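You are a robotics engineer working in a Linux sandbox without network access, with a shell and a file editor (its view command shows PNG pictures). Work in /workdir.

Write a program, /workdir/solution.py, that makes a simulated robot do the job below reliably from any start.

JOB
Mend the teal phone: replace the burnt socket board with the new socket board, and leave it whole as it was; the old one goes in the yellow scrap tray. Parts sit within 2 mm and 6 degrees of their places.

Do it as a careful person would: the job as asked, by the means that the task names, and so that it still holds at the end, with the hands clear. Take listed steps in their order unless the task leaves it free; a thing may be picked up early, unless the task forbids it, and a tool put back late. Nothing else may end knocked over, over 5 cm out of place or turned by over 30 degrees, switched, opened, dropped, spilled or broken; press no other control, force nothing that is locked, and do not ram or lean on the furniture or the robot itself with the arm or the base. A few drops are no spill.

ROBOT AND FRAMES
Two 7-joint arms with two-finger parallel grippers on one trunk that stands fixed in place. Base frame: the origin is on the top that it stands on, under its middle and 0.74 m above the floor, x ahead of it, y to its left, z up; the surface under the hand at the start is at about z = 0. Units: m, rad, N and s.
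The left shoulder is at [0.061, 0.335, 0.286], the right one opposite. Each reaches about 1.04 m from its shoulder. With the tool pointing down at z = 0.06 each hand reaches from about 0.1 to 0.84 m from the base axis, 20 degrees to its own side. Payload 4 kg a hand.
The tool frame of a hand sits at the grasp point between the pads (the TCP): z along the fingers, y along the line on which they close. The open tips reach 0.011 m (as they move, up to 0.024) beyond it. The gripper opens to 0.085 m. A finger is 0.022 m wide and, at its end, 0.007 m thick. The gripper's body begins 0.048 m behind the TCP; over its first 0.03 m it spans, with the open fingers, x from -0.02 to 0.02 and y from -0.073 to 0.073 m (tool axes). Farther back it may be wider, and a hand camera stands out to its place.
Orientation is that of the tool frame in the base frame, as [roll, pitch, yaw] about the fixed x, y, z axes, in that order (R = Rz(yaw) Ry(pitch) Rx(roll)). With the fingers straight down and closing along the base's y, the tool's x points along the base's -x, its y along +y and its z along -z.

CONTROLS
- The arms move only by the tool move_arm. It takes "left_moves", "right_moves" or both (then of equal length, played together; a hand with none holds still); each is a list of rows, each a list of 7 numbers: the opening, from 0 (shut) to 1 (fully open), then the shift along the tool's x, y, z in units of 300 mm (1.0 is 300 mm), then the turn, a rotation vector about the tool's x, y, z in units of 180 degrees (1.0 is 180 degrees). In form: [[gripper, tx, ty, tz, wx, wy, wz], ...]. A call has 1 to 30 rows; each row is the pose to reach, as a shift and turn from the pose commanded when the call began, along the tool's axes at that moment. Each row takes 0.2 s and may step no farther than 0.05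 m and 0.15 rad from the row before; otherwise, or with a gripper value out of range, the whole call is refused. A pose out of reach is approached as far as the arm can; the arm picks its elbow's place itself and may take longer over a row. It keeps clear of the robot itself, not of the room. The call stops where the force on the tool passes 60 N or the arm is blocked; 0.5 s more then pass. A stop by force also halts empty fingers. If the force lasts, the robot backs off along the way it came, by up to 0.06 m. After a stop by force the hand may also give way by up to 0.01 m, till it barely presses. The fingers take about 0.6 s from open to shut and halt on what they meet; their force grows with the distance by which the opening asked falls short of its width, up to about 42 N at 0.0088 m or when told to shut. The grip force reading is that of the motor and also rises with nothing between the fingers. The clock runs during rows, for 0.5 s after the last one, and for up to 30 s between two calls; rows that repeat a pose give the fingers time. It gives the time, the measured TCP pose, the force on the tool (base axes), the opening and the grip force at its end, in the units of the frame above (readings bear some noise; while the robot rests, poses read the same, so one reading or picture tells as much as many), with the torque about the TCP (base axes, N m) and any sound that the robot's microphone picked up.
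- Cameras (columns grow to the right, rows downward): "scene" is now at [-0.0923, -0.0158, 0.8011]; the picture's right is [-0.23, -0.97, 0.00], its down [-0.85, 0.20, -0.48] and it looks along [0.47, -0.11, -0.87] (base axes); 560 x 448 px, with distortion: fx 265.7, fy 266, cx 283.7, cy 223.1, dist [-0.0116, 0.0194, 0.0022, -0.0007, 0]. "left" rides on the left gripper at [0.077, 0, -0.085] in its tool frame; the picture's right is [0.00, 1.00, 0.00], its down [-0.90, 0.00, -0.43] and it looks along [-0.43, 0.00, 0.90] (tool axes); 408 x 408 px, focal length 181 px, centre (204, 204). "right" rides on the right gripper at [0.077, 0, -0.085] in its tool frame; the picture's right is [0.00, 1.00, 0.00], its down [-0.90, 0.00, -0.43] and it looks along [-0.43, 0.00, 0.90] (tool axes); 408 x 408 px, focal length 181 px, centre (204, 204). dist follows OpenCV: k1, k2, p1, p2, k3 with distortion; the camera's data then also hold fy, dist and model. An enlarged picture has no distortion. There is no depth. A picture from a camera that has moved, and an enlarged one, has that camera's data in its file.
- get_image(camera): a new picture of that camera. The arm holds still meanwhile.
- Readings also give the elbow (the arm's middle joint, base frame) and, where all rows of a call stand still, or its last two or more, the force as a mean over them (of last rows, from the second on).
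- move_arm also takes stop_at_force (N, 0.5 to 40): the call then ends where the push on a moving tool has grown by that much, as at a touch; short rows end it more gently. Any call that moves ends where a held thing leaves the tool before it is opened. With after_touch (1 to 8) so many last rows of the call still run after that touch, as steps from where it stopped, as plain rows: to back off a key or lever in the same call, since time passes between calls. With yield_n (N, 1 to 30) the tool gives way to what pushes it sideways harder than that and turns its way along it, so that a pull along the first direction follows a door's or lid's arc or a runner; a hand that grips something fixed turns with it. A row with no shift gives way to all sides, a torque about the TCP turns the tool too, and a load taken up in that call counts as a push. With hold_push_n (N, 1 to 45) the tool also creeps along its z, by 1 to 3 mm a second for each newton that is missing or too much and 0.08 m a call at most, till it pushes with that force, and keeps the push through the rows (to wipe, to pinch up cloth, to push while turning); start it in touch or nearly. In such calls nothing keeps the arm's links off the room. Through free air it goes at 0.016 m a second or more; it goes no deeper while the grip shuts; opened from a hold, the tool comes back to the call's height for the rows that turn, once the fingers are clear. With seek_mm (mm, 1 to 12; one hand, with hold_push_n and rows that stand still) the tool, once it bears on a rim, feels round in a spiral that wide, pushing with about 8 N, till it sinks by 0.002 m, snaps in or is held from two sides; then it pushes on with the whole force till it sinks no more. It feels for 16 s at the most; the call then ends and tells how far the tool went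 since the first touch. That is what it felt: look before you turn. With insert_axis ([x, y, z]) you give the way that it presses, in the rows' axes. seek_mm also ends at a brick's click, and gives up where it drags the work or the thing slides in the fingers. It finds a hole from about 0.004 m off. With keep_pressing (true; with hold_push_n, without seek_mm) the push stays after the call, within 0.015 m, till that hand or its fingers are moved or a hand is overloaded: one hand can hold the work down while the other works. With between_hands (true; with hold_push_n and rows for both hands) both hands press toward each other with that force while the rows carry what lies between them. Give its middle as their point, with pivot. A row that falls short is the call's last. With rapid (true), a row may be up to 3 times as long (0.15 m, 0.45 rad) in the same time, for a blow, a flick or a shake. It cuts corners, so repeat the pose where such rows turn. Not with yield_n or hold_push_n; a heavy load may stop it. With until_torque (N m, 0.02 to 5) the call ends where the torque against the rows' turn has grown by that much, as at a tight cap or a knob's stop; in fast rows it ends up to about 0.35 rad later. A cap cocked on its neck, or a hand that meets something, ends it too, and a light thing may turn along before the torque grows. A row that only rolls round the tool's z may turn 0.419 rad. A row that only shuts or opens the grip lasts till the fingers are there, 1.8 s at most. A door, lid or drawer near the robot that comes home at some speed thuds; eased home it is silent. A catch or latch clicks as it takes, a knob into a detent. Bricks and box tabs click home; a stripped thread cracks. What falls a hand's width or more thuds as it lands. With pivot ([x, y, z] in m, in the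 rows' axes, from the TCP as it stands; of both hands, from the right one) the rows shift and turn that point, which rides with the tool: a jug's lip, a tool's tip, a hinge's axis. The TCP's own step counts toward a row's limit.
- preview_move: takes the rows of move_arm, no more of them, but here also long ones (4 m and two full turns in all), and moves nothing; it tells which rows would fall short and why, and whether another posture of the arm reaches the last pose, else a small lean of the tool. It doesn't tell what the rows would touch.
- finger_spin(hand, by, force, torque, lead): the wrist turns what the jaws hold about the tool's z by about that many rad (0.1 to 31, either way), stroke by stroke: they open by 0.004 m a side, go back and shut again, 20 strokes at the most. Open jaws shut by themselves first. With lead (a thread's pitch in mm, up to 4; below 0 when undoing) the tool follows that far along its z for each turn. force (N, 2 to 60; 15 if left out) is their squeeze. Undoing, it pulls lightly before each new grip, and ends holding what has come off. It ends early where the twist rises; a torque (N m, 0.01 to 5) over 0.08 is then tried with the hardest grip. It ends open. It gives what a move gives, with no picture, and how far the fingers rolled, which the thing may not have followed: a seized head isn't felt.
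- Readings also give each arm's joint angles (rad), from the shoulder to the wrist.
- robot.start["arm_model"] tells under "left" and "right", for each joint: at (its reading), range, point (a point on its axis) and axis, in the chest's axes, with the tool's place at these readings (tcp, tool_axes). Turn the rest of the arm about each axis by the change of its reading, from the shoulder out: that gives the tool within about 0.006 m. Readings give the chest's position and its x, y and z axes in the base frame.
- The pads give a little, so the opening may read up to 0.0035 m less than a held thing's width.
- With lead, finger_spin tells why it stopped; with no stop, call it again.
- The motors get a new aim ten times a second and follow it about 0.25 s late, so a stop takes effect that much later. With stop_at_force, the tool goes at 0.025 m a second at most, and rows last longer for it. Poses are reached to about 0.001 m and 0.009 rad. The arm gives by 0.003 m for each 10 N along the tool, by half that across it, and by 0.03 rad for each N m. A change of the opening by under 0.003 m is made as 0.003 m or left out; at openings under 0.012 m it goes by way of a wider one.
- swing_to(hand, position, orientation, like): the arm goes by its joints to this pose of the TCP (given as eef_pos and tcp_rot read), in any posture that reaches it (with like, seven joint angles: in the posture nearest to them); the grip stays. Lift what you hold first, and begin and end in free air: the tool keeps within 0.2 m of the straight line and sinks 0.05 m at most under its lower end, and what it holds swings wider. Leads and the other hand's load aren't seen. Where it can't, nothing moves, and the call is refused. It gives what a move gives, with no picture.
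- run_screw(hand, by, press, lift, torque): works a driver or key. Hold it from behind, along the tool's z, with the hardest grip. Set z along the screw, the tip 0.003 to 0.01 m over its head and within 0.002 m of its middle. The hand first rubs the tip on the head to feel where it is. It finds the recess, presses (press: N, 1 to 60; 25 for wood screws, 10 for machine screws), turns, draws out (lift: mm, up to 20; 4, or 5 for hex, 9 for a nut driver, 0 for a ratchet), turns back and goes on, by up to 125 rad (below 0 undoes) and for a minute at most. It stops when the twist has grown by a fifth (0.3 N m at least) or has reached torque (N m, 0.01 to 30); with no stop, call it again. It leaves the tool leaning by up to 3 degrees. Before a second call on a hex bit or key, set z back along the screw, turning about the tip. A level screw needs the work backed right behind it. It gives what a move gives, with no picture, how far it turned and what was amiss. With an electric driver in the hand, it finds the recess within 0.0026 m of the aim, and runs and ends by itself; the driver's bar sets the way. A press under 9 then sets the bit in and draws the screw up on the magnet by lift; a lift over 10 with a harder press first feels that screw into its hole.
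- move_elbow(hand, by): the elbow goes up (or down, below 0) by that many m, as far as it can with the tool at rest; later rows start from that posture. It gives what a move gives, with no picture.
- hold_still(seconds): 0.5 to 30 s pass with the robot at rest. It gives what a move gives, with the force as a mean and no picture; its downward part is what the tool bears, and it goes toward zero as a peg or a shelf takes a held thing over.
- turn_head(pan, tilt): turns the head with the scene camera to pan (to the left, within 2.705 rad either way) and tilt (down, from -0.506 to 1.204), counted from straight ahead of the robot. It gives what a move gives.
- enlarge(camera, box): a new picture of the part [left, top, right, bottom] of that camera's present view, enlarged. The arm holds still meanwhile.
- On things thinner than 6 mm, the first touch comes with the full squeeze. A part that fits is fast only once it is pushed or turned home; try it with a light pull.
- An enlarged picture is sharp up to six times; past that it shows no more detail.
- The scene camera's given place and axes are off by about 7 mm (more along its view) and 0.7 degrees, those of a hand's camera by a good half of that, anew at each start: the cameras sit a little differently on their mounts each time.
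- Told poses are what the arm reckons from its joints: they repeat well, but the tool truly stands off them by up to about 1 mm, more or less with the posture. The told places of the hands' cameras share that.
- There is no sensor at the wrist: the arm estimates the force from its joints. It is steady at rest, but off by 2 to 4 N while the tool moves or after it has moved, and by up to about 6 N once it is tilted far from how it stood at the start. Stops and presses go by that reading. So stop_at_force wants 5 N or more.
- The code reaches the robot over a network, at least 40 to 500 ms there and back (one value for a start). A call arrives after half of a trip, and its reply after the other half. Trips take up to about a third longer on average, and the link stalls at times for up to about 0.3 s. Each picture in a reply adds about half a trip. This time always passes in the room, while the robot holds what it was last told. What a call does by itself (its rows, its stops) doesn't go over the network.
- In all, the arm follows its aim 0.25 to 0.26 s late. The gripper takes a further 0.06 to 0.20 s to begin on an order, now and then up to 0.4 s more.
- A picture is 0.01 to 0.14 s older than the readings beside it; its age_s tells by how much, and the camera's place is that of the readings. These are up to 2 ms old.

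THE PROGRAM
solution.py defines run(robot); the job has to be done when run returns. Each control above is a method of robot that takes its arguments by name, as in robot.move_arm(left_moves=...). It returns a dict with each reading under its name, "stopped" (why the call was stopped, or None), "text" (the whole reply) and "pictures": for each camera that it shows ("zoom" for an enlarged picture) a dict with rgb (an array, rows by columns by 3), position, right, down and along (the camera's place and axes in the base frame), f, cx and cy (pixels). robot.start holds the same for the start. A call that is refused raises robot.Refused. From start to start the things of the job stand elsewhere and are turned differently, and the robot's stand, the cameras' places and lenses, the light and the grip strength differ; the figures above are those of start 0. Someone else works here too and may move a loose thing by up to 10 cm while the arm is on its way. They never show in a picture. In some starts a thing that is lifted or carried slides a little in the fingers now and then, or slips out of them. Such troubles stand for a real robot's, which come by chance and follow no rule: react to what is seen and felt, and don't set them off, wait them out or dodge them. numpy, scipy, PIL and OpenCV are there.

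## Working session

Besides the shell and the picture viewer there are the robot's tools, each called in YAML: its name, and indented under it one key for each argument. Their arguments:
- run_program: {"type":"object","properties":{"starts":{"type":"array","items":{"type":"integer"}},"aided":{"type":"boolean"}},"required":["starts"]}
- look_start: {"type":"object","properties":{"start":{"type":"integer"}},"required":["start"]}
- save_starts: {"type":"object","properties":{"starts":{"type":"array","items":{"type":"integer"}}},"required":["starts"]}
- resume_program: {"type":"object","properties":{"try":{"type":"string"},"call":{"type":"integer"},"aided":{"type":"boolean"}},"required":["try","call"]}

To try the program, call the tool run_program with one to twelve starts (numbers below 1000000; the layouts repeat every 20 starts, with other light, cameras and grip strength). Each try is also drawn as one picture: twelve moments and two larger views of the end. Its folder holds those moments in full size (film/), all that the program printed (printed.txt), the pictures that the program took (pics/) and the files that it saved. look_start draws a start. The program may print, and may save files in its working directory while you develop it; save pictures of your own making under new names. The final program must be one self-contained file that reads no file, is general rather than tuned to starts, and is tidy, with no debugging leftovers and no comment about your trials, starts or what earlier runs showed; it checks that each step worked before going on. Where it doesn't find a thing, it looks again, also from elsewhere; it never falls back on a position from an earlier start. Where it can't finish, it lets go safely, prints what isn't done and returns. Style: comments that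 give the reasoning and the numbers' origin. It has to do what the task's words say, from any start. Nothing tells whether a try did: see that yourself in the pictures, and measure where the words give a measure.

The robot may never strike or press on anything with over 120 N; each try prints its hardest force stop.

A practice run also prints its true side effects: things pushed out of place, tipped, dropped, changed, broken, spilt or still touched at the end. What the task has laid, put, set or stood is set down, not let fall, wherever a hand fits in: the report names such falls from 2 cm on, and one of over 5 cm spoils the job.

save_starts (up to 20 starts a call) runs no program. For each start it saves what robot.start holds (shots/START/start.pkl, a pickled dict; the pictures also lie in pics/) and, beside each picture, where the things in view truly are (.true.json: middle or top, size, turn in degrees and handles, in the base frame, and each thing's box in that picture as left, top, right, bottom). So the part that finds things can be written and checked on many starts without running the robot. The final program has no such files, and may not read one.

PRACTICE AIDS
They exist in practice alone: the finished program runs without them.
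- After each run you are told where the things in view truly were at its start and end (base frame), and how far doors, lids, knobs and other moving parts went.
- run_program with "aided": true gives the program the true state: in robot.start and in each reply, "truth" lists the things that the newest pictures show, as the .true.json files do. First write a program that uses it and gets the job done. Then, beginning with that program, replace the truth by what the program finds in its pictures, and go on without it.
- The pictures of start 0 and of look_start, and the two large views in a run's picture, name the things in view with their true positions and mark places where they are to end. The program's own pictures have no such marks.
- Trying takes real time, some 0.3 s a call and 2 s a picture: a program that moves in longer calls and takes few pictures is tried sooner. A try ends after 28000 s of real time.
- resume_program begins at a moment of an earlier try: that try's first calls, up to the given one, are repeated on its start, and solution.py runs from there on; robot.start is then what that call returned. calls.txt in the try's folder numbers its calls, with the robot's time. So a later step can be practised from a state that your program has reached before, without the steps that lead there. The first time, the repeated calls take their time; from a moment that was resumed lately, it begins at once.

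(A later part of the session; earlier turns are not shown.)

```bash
        self.hand = Hand(robot, "right")
        self.whole = robot.start["pictures"]["right"]
        self.mount = inverse(self.hand.at) @ told_camera(self.whole)
        self.correction, self.gain = np.eye(4), np.ones(3)
        self.mat = self.phone = None
        # The part in the fingers, and its pose in the tool's frame.
        self.held = self.hold = None
        # The back is taken above the body, which is as wide. The loudspeaker is
        # taken short of the battery, and it and the boards down to the body's rim.
        self.back = Part("phone back", BACK, (124, 58, 8), (0, 0), (0, 6), 7, thumb=0)
        self.speaker = Part("loudspeaker", SPEAKER, (30, 46, 6), (-42, -2), (1.5, 3), 4, thumb=5)
        self.burnt = Part("burnt board", BURNT_BOARD, (14, 40, 3), (-51, -3), (0, 2.5), 4)
        self.new = Part("new board", NEW_BOARD, (14, 40, 3), (-51, -3), (0, 2.8), 4)
        self.tray = Thing("scrap tray", TRAY, (90, 110, 22))

    # ------------------------------------------------------------ looking

    def picture(self, box=None):
        if box is None:
            return self.robot.get_image(camera="right")["pictures"]["right"]
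        return self.robot.enlarge(camera="right", box=[int(v) for v in box])["pictures"]["zoom"]

    def box_around(self, point, half):
        """The square of the hand camera's picture that spans half metres around point."""
        size = self.whole["rgb"].shape[0]
        local = carry(inverse(self.hand.at @ self.mount @ self.correction), point)
        scale = self.whole["f"] / local[2]
        # Past six times, an enlargement shows no more.
        reach = round(np.clip(half * scale, size / 12, size / 2))
        u, v = np.clip(np.round(size / 2 + scale * local[:2]), reach, size - reach)
        return u - reach, v - reach, u + reach, v + reach

    def look(self, box=None):
        picture = self.picture(box)
        view = View(picture, told_camera(picture) @ self.correction, self.gain)
        y, z = self.hand.width / 2, tip_reach(self.hand.width)
        section = [(y, z), (y + 0.007, z), (y + 0.03, z - 0.015), (y + 0.04, z - 0.06), (y, z - 0.06)]
        for side in (-1, 1):
            view.hide(carry(self.hand.at, [(x, side * a, b) for x in (-0.0115, 0.0115)
                                           for a, b in section]))
        return view

    def spot(self, view, thing, guess, shape=None):
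        """The thing's pose if the view shows it near guess, else None."""
        shape = shape or thing.shape
        _, rough = search(view, shape, guess[:3, 3], 0.015, thing.yaws(yaw_of(guess), 10 * DEG), 0.7 * MM)
        for start in (guess, rough):
            T, share = fit([(view, shape)], start, (3, 3, 3, 0.3, 0.3, 4))
            if share > GOOD_FIT:
                return T
        return None

    def scan(self, views, thing, middle, half, heights):
        """The likeliest pose of the thing within half of middle, at any yaw, or None."""
        cell = max(1.0 * MM, thing.radius / 45)
        found = [(*search(view, thing.shape, (*middle, z), half, thing.yaws(), cell, self.mat.covers), view)
                 for view in views for z in heights]
        score, rough, view = max(found, key=lambda f: f[0])
        if score < 0.45:
            return None
        return fit([(view, thing.shape)], rough, (4, 4, 4, 0.3, 0.3, 4), (3, 2, 1.5))[0]

    def survey(self, thing, heights):
        """Yields where the thing seems to be, as seen from one lookout after another."""
        size = self.whole["rgb"].shape[0]
        # Beyond the upper 56 % of the picture lie only the gripper and the leaflet.
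        part = round(0.56 * size)
        for x, y in LOOKOUTS:
            self.travel(flat(x, y, LOOKOUT_HEIGHT) @ DOWN, FULL_OPENING)
            views = [self.look()]
            self.mat = Mat(views[0])
            if thing.radius < 0.04:
                views = [self.look((left, 0, left + part, part)) for left in (0, size - part)]
            guess = self.scan(views, thing, BENCH, BENCH_HALF, heights)
            if guess is not None:
                yield guess

    def view_of(self, part, T):
        """Looks at a part from 30 mm above its grip, the fingers open and clear of all."""
        tool = levelled(self.grip_pose(part, T)) @ DOWN
        self.travel(at_height(tool, max(tool[2, 3] + 0.03, EMPTY_HEIGHT)), part.opening)
        return self.look(self.box_around(T[:3, 3], part.radius + 0.018))

    def find(self, part):
        """Ends above the part, with its pose fresh from a picture taken there."""
        heights = part.size[2] + np.array(SUPPORTS)
        known = [] if part.pose is None else [part.pose]
        for guess in itertools.chain(known, self.survey(part, heights)):
            for _ in range(3):
                view = self.view_of(part, guess)
                found = self.spot(view, part, guess)
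                if found is None:
                    found = self.scan([view], part, guess[:2, 3], 0.04, heights)
                    if found is None:
                        break
                elif within(found, guess, 8 * MM, 8 * DEG):
                    part.pose = found
                    return view
                guess = found
        raise Setback(f"the {part.name} isn't to be seen")

    def check_phone(self, view):
        """Takes the open phone's pose anew, since the arm's own reckoning drifts by up to 1 mm."""
        T, share = fit([(view, OPEN_PHONE)], self.phone, (1, 1, 0.5, 0.02, 0.02, 0.3))
        if share > GOOD_FIT:
            self.phone = levelled(T)

    # ------------------------------------------------------------ getting ready

    def get_ready(self):
        """Moves the left arm aside, gives the right one a roomy posture and maps the mat."""
        left = Hand(self.robot, "left")
        for hand in (left, self.hand):
            # The hands start above the leaflet, which is 0.265 m high and leans away.
            hand.shift((-0.03, 0, 0.35 - hand.at[2, 3]))
        left.shift(np.array([0.35, 0.4, 0.35]) - left.at[:3, 3])
        # With the elbow up and out, no joint comes near its limit over the bench.
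        self.hand.swing(flat(0.33, -0.15, 0.35) @ DOWN, [-0.6, 0.38, -1.6, 1.66, 0.38, 1.5, 2.1])
        self.travel(flat(*LOOKOUTS[0], LOOKOUT_HEIGHT) @ DOWN, FULL_OPENING)
        picture = self.picture()
        # The mat fills most of the picture's upper middle, so it is the median there.
        height, width = picture["rgb"].shape[:2]
        self.gain = MAT / np.median(picture["rgb"][:height * 2 // 5, width // 6:-width // 6], (0, 1))
        self.mat = Mat(View(picture, told_camera(picture), self.gain))

    def calibrate(self):
        """Measures how the camera truly sits, from the fingers' outline against bare mat."""
        half = (0.055, 0.045)
        for _ in range(3):
            x, y = self.mat.free_spot(half, BENCH)
            # The camera looks ahead at a slant: the mat behind the pads lies 45 mm farther on.
            self.travel(flat(x - 0.045, y, EMPTY_HEIGHT) @ DOWN, 0.058)
            self.hand.lower(0.05, 0.01, 10)
            pairs = []
            for opening in (0.058, 0.04, 0.024):
                self.hand.fingers(opening)
                picture = self.picture(self.box_around(self.hand.at[:3, 3], opening / 2 + 0.022))
                pads = finger_pads(self.hand.width).moved(inverse(told_camera(picture)) @ self.hand.at)
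                pairs.append((View(picture, np.eye(4), self.gain), pads))
            # The camera's told place is off by about 4 mm and 0.4 degrees.
            T, share = fit(pairs, np.eye(4), (4, 4, 4, 0.4, 0.4, 0.4), (10, 8, 5, 3, 1.5, 0.8, 0.6))
            if share > GOOD_FIT:
                self.correction = inverse(T)
                return
            self.mat.take((x, y), (0.03, 0.03))
        raise Stuck("the fingers can't be made out in the hand camera")

    def find_phone(self):
        for guess in self.survey(self.back, [0.035]):
            self.back.pose = guess
            self.find(self.back)
            self.phone = levelled(self.back.pose)
            return
        raise Stuck("the teal phone isn't to be seen")

    # ------------------------------------------------------------ handling

    def check_hold(self):
        # Empty fingers close by the 12 mm that they were told to squeeze.
        if self.held and self.hand.width < self.held.width - 5 * MM:
            part, self.held = self.held, None
            part.pose = at_height(levelled(self.hand.at @ self.hold), part.size[2])
            raise Setback(f"the {part.name} slipped out of the fingers")

    def travel(self, target, opening=None):
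        """Goes up clear of all that stands on the mat, then across to target."""
        hand = self.hand
        clear = CARRY_HEIGHT if self.held else EMPTY_HEIGHT
        if hand.at[2, 3] < clear - 2 * MM:
            hand.shift((0, 0, clear - hand.at[2, 3]), 0.01)
            self.check_hold()
        if opening is not None:
            hand.opening = opening
        arrived = hand.move(target, 0.025 if self.held else 0.04)
        self.check_hold()
        if not arrived and not within(hand.at, target, 3 * MM, 2 * DEG):
            raise Setback("the arm didn't get to its place")

    def grip_pose(self, part, T):
        """The tool's pose for gripping the part at T, from its other end if it lies turned round."""
        tool = T @ part.grip
        return tool if abs(yaw_of(tool)) < MOST_YAW else tool @ pose(turn=(0, 0, np.pi))

    def pick(self, part):
        hand = self.hand
        view = self.find(part)
        if part in (self.speaker, self.burnt):
            self.check_phone(view)
        tool = self.grip_pose(part, part.pose if tilt_of(part.pose) > 3 * DEG else levelled(part.pose))
        above = raised(tool, 7 * MM)
        hand.move(above, 0.01, stop_at_force=10)
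        hand.settle(above)
        if hand.lower(tool[2, 3], 2 * MM, 7) > 1.5 * MM:
            raise Setback(f"the fingers met something above the {part.name}")
        # 12 mm under its width gives the hardest grip.
        hand.fingers(part.width - 12 * MM)
        if abs(hand.width - part.width) > 3 * MM:
            raise Setback(f"the fingers missed the {part.name}")
        self.held, self.hold = part, inverse(hand.at) @ part.pose
        # The arm gives by 3 mm for 10 N, so 12 mm is a pull of up to 40 N on the catches.
        hand.shift((0, 0, 12 * MM), 1.5 * MM)
        self.check_hold()

    def let_go(self):
        part, self.held = self.held, None
        part.pose = levelled(self.hand.at @ self.hold)
        self.hand.fingers(part.opening)

    def set_down(self, floor):
        """Lowers the held part onto a surface at this height; tells whether it got there."""
        hand = self.hand
        tips = carry(hand.at, [(x, 0, tip_reach(hand.width)) for x in (-0.006, 0.006)])
        lowest = min(self.held.corners(hand.at @ self.hold)[:, 2].min(), tips[:, 2].min())
        touch = hand.at[2, 3] - (lowest - floor)
        hand.lower(touch + 5 * MM, 0.01, 9)
        self.check_hold()
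        left = hand.lower(touch - 2 * MM, 1.5 * MM, 6)
        self.check_hold()
        return left < 7 * MM

    def park(self, part):
        """Lays the held part on bare mat, as nearly in line with the phone as the wrist allows."""
        yaw = np.clip(wrap(yaw_of(self.phone @ inverse(self.hold))), -np.pi / 2, np.pi / 2)
        tool = flat(0, 0, CARRY_HEIGHT, yaw) @ DOWN
        fingers = carry(tool, [(x, part.opening / 2 + 0.01, 0) for x in (-0.012, 0.012)])
        half = abs(np.vstack([part.corners(tool @ self.hold), fingers])[:, :2]).max(0)
        for _ in range(4):
            spot = self.mat.free_spot(half, self.hand.at[:2, 3])
            self.mat.take(spot, half)
            self.travel(flat(*spot, 0) @ tool)
            if self.set_down(0.0):
                self.let_go()
                return
        raise Setback(f"no place on the mat took the {part.name}")

    def over_tray(self):
        """The tool's pose over the tray's middle, the fingers along its longer side."""
        x, y = self.tray.pose[:2, 3]
        away = np.array([x, y]) - SHOULDER
        lack = TOO_CLOSE + 0.01 - np.linalg.norm(away)
        if lack < 0.01:
            return flat(x, y, CARRY_HEIGHT, wrap(yaw_of(self.tray.pose), np.pi)) @ DOWN
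        # Too close to the shoulder, the hand leans so that the wrist, 0.31 m up, stays out.
        lean = pose(turn=(0, np.arcsin(lack / 0.31), 0))
        return flat(x, y, CARRY_HEIGHT, np.arctan2(away[1], away[0])) @ DOWN @ lean

    def scrap(self, part):
        """Sets the held board down in the tray, which may have been moved meanwhile."""
        for _ in range(4):
            self.travel(self.over_tray())
            seen = self.scan([self.look()], self.tray, self.tray.pose[:2, 3], 0.13, [TRAY_RIM])
            if seen is None:
                self.tray.pose = None
                raise Setback("the scrap tray has gone from its place")
            moved = np.linalg.norm(seen[:2, 3] - self.tray.pose[:2, 3])
            self.tray.pose = seen
            if moved < 8 * MM and self.set_down(TRAY_FLOOR):
                self.let_go()
                self.travel(at_height(self.hand.aim, EMPTY_HEIGHT))
                view = self.look(self.box_around(part.pose[:3, 3], 0.05))
                if self.spot(view, part, part.pose, BOARD_ON_YELLOW) is None:
                    raise Setback("the burnt board isn't to be seen in the tray")
                return
        raise Setback("the burnt board didn't get down into the tray")

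    def check_grip(self, part):
        """Measures, just above the seat, how the part lies in the fingers."""
        expected = self.hand.at @ self.hold
        middle = (expected[:3, 3] + (self.phone @ part.seat)[:3, 3]) / 2
        view = self.look(self.box_around(middle, part.radius + 0.018))
        _, rough = search(view, part.shape, expected[:3, 3], 0.012, [yaw_of(expected)], 0.7 * MM)
        # Flat pads fix y, roll and yaw; the part can only slide in x and z, and pitch.
        T, share = max((fit([(view, part.shape)], start, (3, 0.5, 1.0, 0.5, 2, 0.7))
                        for start in (expected, rough)), key=lambda f: f[1])
        if share < GOOD_FIT:
            raise Setback(f"the {part.name} isn't to be made out in the fingers")
        self.hold = inverse(self.hand.at) @ T
        if not within(self.hold, inverse(part.grip), 3.5 * MM, 7 * DEG):
            raise Setback(f"the {part.name} has slid in the fingers")
        if part is not self.back:
            view.hide(part.corners(T))
            self.check_phone(view)

    def insert(self, part):
        """Lowers the held part into its seat and lets go of it."""
        hand = self.hand
        if abs(yaw_of(DOWN @ self.hold)) > np.pi / 2:
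            raise Setback(f"the {part.name} is held the wrong way round")
        self.travel(at_height(self.phone @ part.seat @ part.grip, CARRY_HEIGHT))
        # The pins take a board that is up to 1.2 mm off, so the retries step by 0.9 mm.
        for nudge in [(0, 0), (0, 0), (0.9, 0), (-0.9, 0), (0, 0.9), (0, -0.9)]:
            hand.move(raised(self.phone @ part.seat @ part.grip, 9 * MM), 0.01, stop_at_force=10)
            self.check_hold()
            self.check_grip(part)
            lies = levelled(DOWN @ self.hold)
            tool = self.phone @ part.seat @ flat(*np.multiply(nudge, MM), 0) @ inverse(lies) @ DOWN
            # The board's pins stand 3.7 mm high, so it is lined up just above them.
            above = raised(tool, 5 * MM)
            hand.move(hand.aim @ inverse(hand.at) @ above, 2 * MM, stop_at_force=8)
            hand.settle(above)
            hand.lower(tool[2, 3] - 1.5 * MM, 1.2 * MM, 6)
            self.check_hold()
            # Catches hold a part 1.2 mm up; on a rim or on the pins' points it stays 3 mm up.
            tips = hand.at[2, 3] - tip_reach(hand.width)
            if (hand.at[2, 3] - tool[2, 3] < (2.2 if part.thumb is not None else 1.5) * MM
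                    or part is self.new and tips < self.phone[2, 3] - BODY_RIM + 0.8 * MM):
                self.let_go()
                return
        raise Setback(f"the {part.name} doesn't go into its seat")

    def check_seated(self, part, highest):
        """Looks whether the part lies in its seat, at most this much too high."""
        view = self.view_of(part, self.phone @ part.seat)
        if part is not self.back:
            self.check_phone(view)
        seat = self.phone @ part.seat
        T, share = fit([(view, part.shape)], seat, (2, 2, 2, 2, 2, 3), (1.4, 1, 0.8, 0.6))
        off = inverse(seat) @ T
        if (share < GOOD_FIT or np.linalg.norm(off[:2, 3]) > 1.5 * MM or off[2, 3] > highest
                or np.linalg.norm(turn_of(off)) > 4 * DEG):
            raise Setback(f"the {part.name} doesn't lie in its seat")
        part.pose = T

    def press_home(self, part):
        """Presses with the shut fingertips, since in the grip the part would slide first."""
        hand = self.hand
        touch = self.phone @ part.seat @ part.thumb
        self.travel(at_height(touch, EMPTY_HEIGHT))
        hand.fingers(0.0)
        hand.move(raised(touch, 4 * MM), 0.01, stop_at_force=10)
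        # The arm gives by 3 mm for 10 N; such catches take 45 N at the most.
        for depth in (3, 5.5, 8, 10.5, 13):
            hand.move(raised(touch, -depth * MM), 1.5 * MM)
            if "snap" in hand.heard:
                hand.move(raised(touch, 10 * MM), 0.005)
                return
        hand.move(raised(touch, 10 * MM), 0.005)
        raise Setback(f"the {part.name} didn't snap home")

    def fit_in(self, part):
        self.insert(part)
        if part.thumb is not None:
            self.check_seated(part, 2.6 * MM)
            self.press_home(part)
        self.check_seated(part, 1.4 * MM)

    def withdraw(self):
        """Frees the hand without dropping anything, and lifts it clear."""
        if self.held:
            try:
                self.park(self.held)
            except (Setback, Stuck):
                if self.held:
                    self.hand.lower(0.02, 2 * MM, 6)
                    self.let_go()
        elif self.hand.at[2, 3] < CARRY_HEIGHT - 5 * MM:
            self.hand.fingers(min(self.hand.width + 8 * MM, FULL_OPENING))
        self.hand.shift((0, 0, max(EMPTY_HEIGHT - self.hand.at[2, 3], 0)), 0.01)

    def bring(self, part, put):
        """Picks the part up wherever it is and puts it away, starting over after a setback."""
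        if part.pose is None and part is not self.new:
            part.pose = self.phone @ part.seat
        for _ in range(8):
            try:
                if part is self.burnt and self.tray.pose is None:
                    self.tray.pose = next(self.survey(self.tray, [TRAY_RIM]), None)
                    if self.tray.pose is None:
                        raise Setback("the scrap tray isn't to be seen")
                self.pick(part)
                put(part)
                return
            except Setback as setback:
                print(f"Trying again: {setback}.")
                self.withdraw()
        raise Stuck(f"the {part.name} couldn't be brought to its place")


def run(robot):
    job = Job(robot)
    steps = [("get the arms ready", job.get_ready),
             ("measure the hand camera", job.calibrate),
             ("find the phone", job.find_phone),
             ("take the back off", lambda: job.bring(job.back, job.park)),
             ("take the loudspeaker out", lambda: job.bring(job.speaker, job.park)),
             ("put the burnt board in the scrap tray", lambda: job.bring(job.burnt, job.scrap)),
             ("set the new board on its pins", lambda: job.bring(job.new, job.fit_in)),
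             ("snap the loudspeaker in", lambda: job.bring(job.speaker, job.fit_in)),
             ("snap the back on", lambda: job.bring(job.back, job.fit_in))]
    try:
        while steps:
            steps[0][1]()
            steps.pop(0)
        print("The phone is mended.")
    except (Setback, Stuck, robot.Refused) as trouble:
        print(f"Stopped: {trouble}. Not done: {'; '.join(name for name, _ in steps)}.")
        job.withdraw()
    job.hand.shift((0, 0, max(0.18 - job.hand.at[2, 3], 0)))
E
cat > dev/hook.py <<'E'


# ======== DEV HOOK
import pickle as _pk, time as _time, sys as _sys
np.set_printoptions(precision=2, suppress=True, linewidth=220)
_LOG = open('log.txt', 'w')
def _log(*a): print(*a, file=_LOG, flush=True)
def _six(T): return np.r_[T[:3, 3] / MM, turn_of(T) / DEG]
def _who(n=2):
    f = _sys._getframe(n); names = []
    while f and len(names) < 3:
        if f.f_code.co_name not in ('move', 'shift', '<genexpr>', '<listcomp>', '<lambda>', 'w', 'picture', 'look'): names.append(f.f_code.co_name)
        f = f.f_back
    return '<'.join(names)
class _Robot:
    def __init__(s, r): s._r = r; s.start = r.start; s.Refused = r.Refused; s.n = 0; s.pics = []
    def __getattr__(s, name):
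        fn = getattr(s._r, name)
        def w(**k):
            r = fn(**k); s.n += 1
            extra = [l[:170] for l in r['text'].split('\n') if not l.startswith(('left', 'right', 'chest', 'head pan', 'time'))]
            if name in ('move_arm', 'swing_to'):
                R = Rotation.from_euler('xyz', r['right_tcp_rot']).as_matrix() @ DOWN[:3, :3]
                _log(s.n, 't%.0f' % r['time'], _who(), np.array(r['right_eef_pos']) * 1000, np.degrees(Rotation.from_matrix(R).as_rotvec()).round(1), 'F', np.array(r['right_force']), 'w%.1f' % (r['right_grip_width'] * 1000), 'g%.0f' % r['right_gripper_force'], *extra)
            else:
                _log(s.n, 'PIC', _who(), k.get('box'))
                for t in r.get('truth', []):
                    if 'centre' in t and any(w in t['name'] for w in ('socket', 'phone', 'speaker', 'tray')): _log('      truth', t['name'], t['centre'], t['yaw'], t['tilt'])
            return r
        return w
_fit = fit
def fit(pairs, start, spread, *a):
    T, q = _fit(pairs, start, spread, *a)
    _log('    fit', _who(), 'q%.2f' % q, _six(T), 'd', _six(inverse(start) @ T))
    return T, q
_search = search
def search(*a):
    s, T = _search(*a); _log('    search', _who(), '%.2f' % s, _six(T)); return s, T
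_look = Job.look
_PICS = []
def look(self, box=None):
    v = _look(self, box)
    _PICS.append(dict(n=self.robot.n, who=_who(), rgb=np.clip(v.rgb, 0, 255).astype(np.uint8), clear=v.clear > 0, camera=v.camera, f=v.f, centre=v.centre, at=self.hand.at, width=self.hand.width, phone=self.phone))
    return v
Job.look = look
_grip = Job.check_grip
def check_grip(self, part):
    try: _grip(self, part)
    finally: _log('    hold off nominal', _six(part.grip @ self.hold))
Job.check_grip = check_grip
_withdraw = Job.withdraw
def withdraw(self):
    _log('!!!!', _sys.exc_info()[1]); _withdraw(self)
Job.withdraw = withdraw
_run = run
def run(robot):
    try: _run(_Robot(robot))
    finally: _pk.dump(_PICS, open('views.pkl', 'wb'))
E
cat dev/sol.py dev/hook.py > solution.py; python3 -c "
import sys; sys.path.insert(0,'dev'); import sol; print(len(sol.BACK.rows),len(sol.SPEAKER.rows),len(sol.NEW_BOARD.rows),len(sol.TRAY.rows))"
export PYTHONPATH=dev:$PYTHONPATH; cat > dev/v8.py <<'E'
from sol import *
from ds import *
D=load(); ims=[]
for s in D:
    p=D[s][0]['pic']; h,w=408,408
    g=MAT/np.median(p['rgb'][:h*2//5,w//6:-w//6],(0,1))
    v=View(p,told_camera(p),g); m=Mat(v)
    im=np.clip(v.from_above(v.rgb,m.corner,m.bare.shape,0,m.CELL),0,255).astype(np.uint8)
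    im[m.bare>0]=(im[m.bare>0]*0.5+[0,120,0]).astype(np.uint8); im[~m.extent]//=3
    for half,c in (((0.055,0.045),(255,255,255)),((0.062,0.046),(255,0,0))):
        x,y=m.free_spot(half,BENCH)
        cv2.rectangle(im,(int(m.index(y-half[1],1)),int(m.index(x-half[0],0))),(int(m.index(y+half[1],1)),int(m.index(x+half[0],0))),c)
    ims.append(im)
grid(ims,4,'pics/m.png')
E
python3 dev/v8.py
```

```text
160 152 86 106
```

View /workdir/pics/m.png

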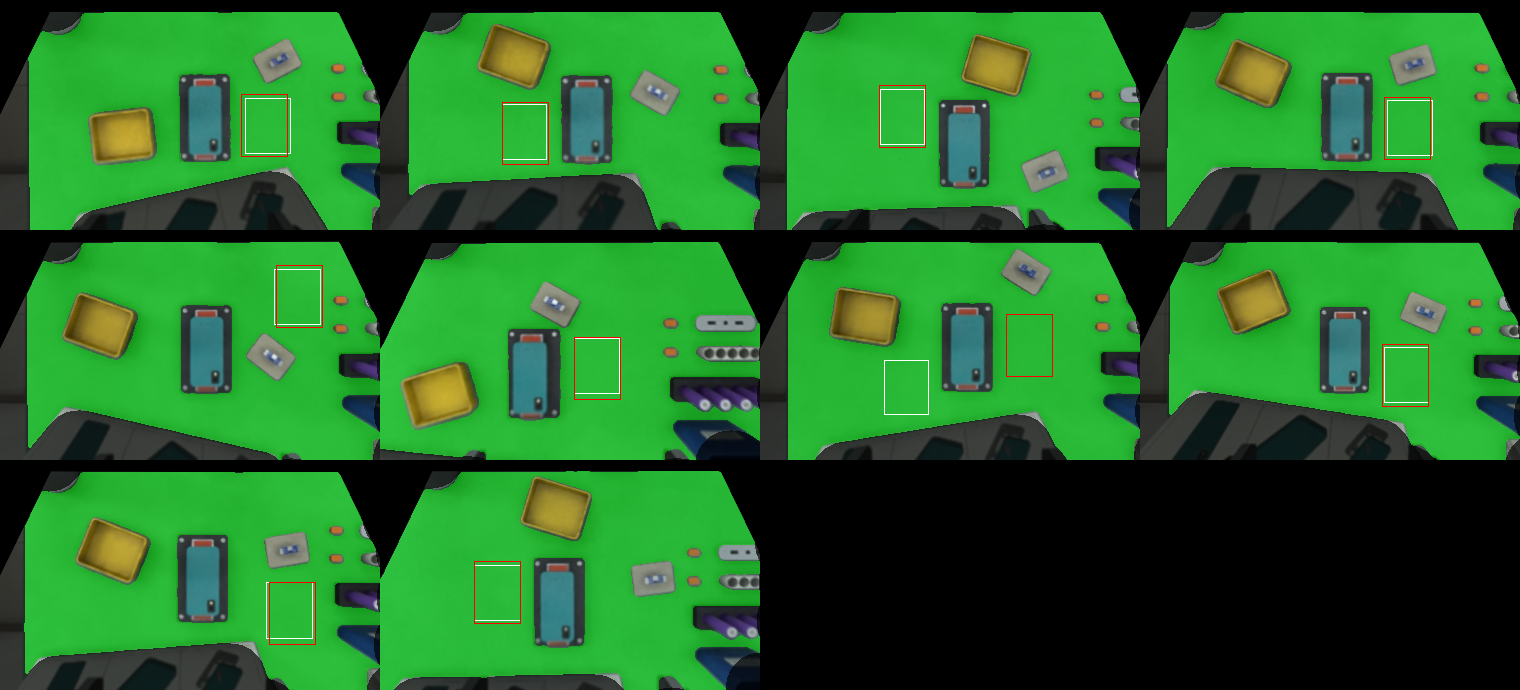

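run_program:
  starts: [1]

```text
start 1: the program ran to its end; ended at 267 s after 208 calls; force stops 0; side effects: none; picture: runs/015_start1/film.png
truly, at the start (base frame, m): new socket board middle [0.223, 0.094, 0.015], turned -119.0 degrees; teal phone back middle [0.274, -0.04, 0.031], turned -90.0 degrees; yellow scrap tray top [0.153, -0.177, 0.004], turned -110.0 degrees; leaflet middle [0.488, -0.149, 0.133], turned -87.0 degrees; pencil middle [0.599, 0.236, 0.089], turned -9.0 degrees; pen middle [0.613, 0.208, 0.075], turned 49.0 degrees; pen middle [0.639, 0.204, 0.075], turned 111.0 degrees; pencil middle [0.662, 0.225, 0.089], turned 170.0 degrees; marker pen middle [0.627, 0.247, 0.072], turned 37.0 degrees; blue metal sleeve middle [0.381, 0.285, 0.043], turned -90.0 degrees; purple round cell middle [0.304, 0.241, 0.037], turned -90.0 degrees; pot of pens middle [0.63, 0.231, 0.049], turned -70.0 degrees; purple round cell middle [0.304, 0.273, 0.037], turned -90.0 degrees; yellow scrap tray middle [0.153, -0.177, 0.011], turned -110.0 degrees; small parts board middle [0.223, 0.094, 0.007], turned -119.0 degrees; purple round cell middle [0.304, 0.305, 0.037], turned -90.0 degrees
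truly, at the end (base frame, m): new socket board middle [0.223, -0.04, 0.03], turned -91.0 degrees; teal phone back middle [0.274, -0.04, 0.031], turned -90.0 degrees; burnt socket board middle [0.15, -0.179, 0.006], turned -30.0 degrees; yellow scrap tray top [0.153, -0.177, 0.004], turned -110.0 degrees; small parts board middle [0.223, 0.094, 0.007], turned -119.0 degrees; yellow scrap tray middle [0.153, -0.177, 0.011], turned -110.0 degrees; leaflet middle [0.488, -0.149, 0.133], turned -87.0 degrees; orange dust cap middle [0.234, 0.22, 0.005], turned -90.0 degrees; purple round cell middle [0.304, 0.241, 0.037], turned -90.0 degrees; purple round cell middle [0.304, 0.369, 0.037], turned -90.0 degrees; purple round cell middle [0.304, 0.337, 0.037], turned -90.0 degrees; blue metal sleeve middle [0.381, 0.285, 0.043], turned -90.0 degrees; purple round cell middle [0.304, 0.305, 0.037], turned -90.0 degrees; purple round cell middle [0.304, 0.273, 0.037], turned -90.0 degrees; leaflet middle [0.548, 0.5, 0.133], turned -90.0 degrees; black cell holder middle [0.304, 0.305, 0.008], turned -90.0 degrees
Trying again: the fingers missed the loudspeaker.
Trying again: the fingers missed the phone back.
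Trying again: the phone back has slid in the fingers.
The phone is mended.
```

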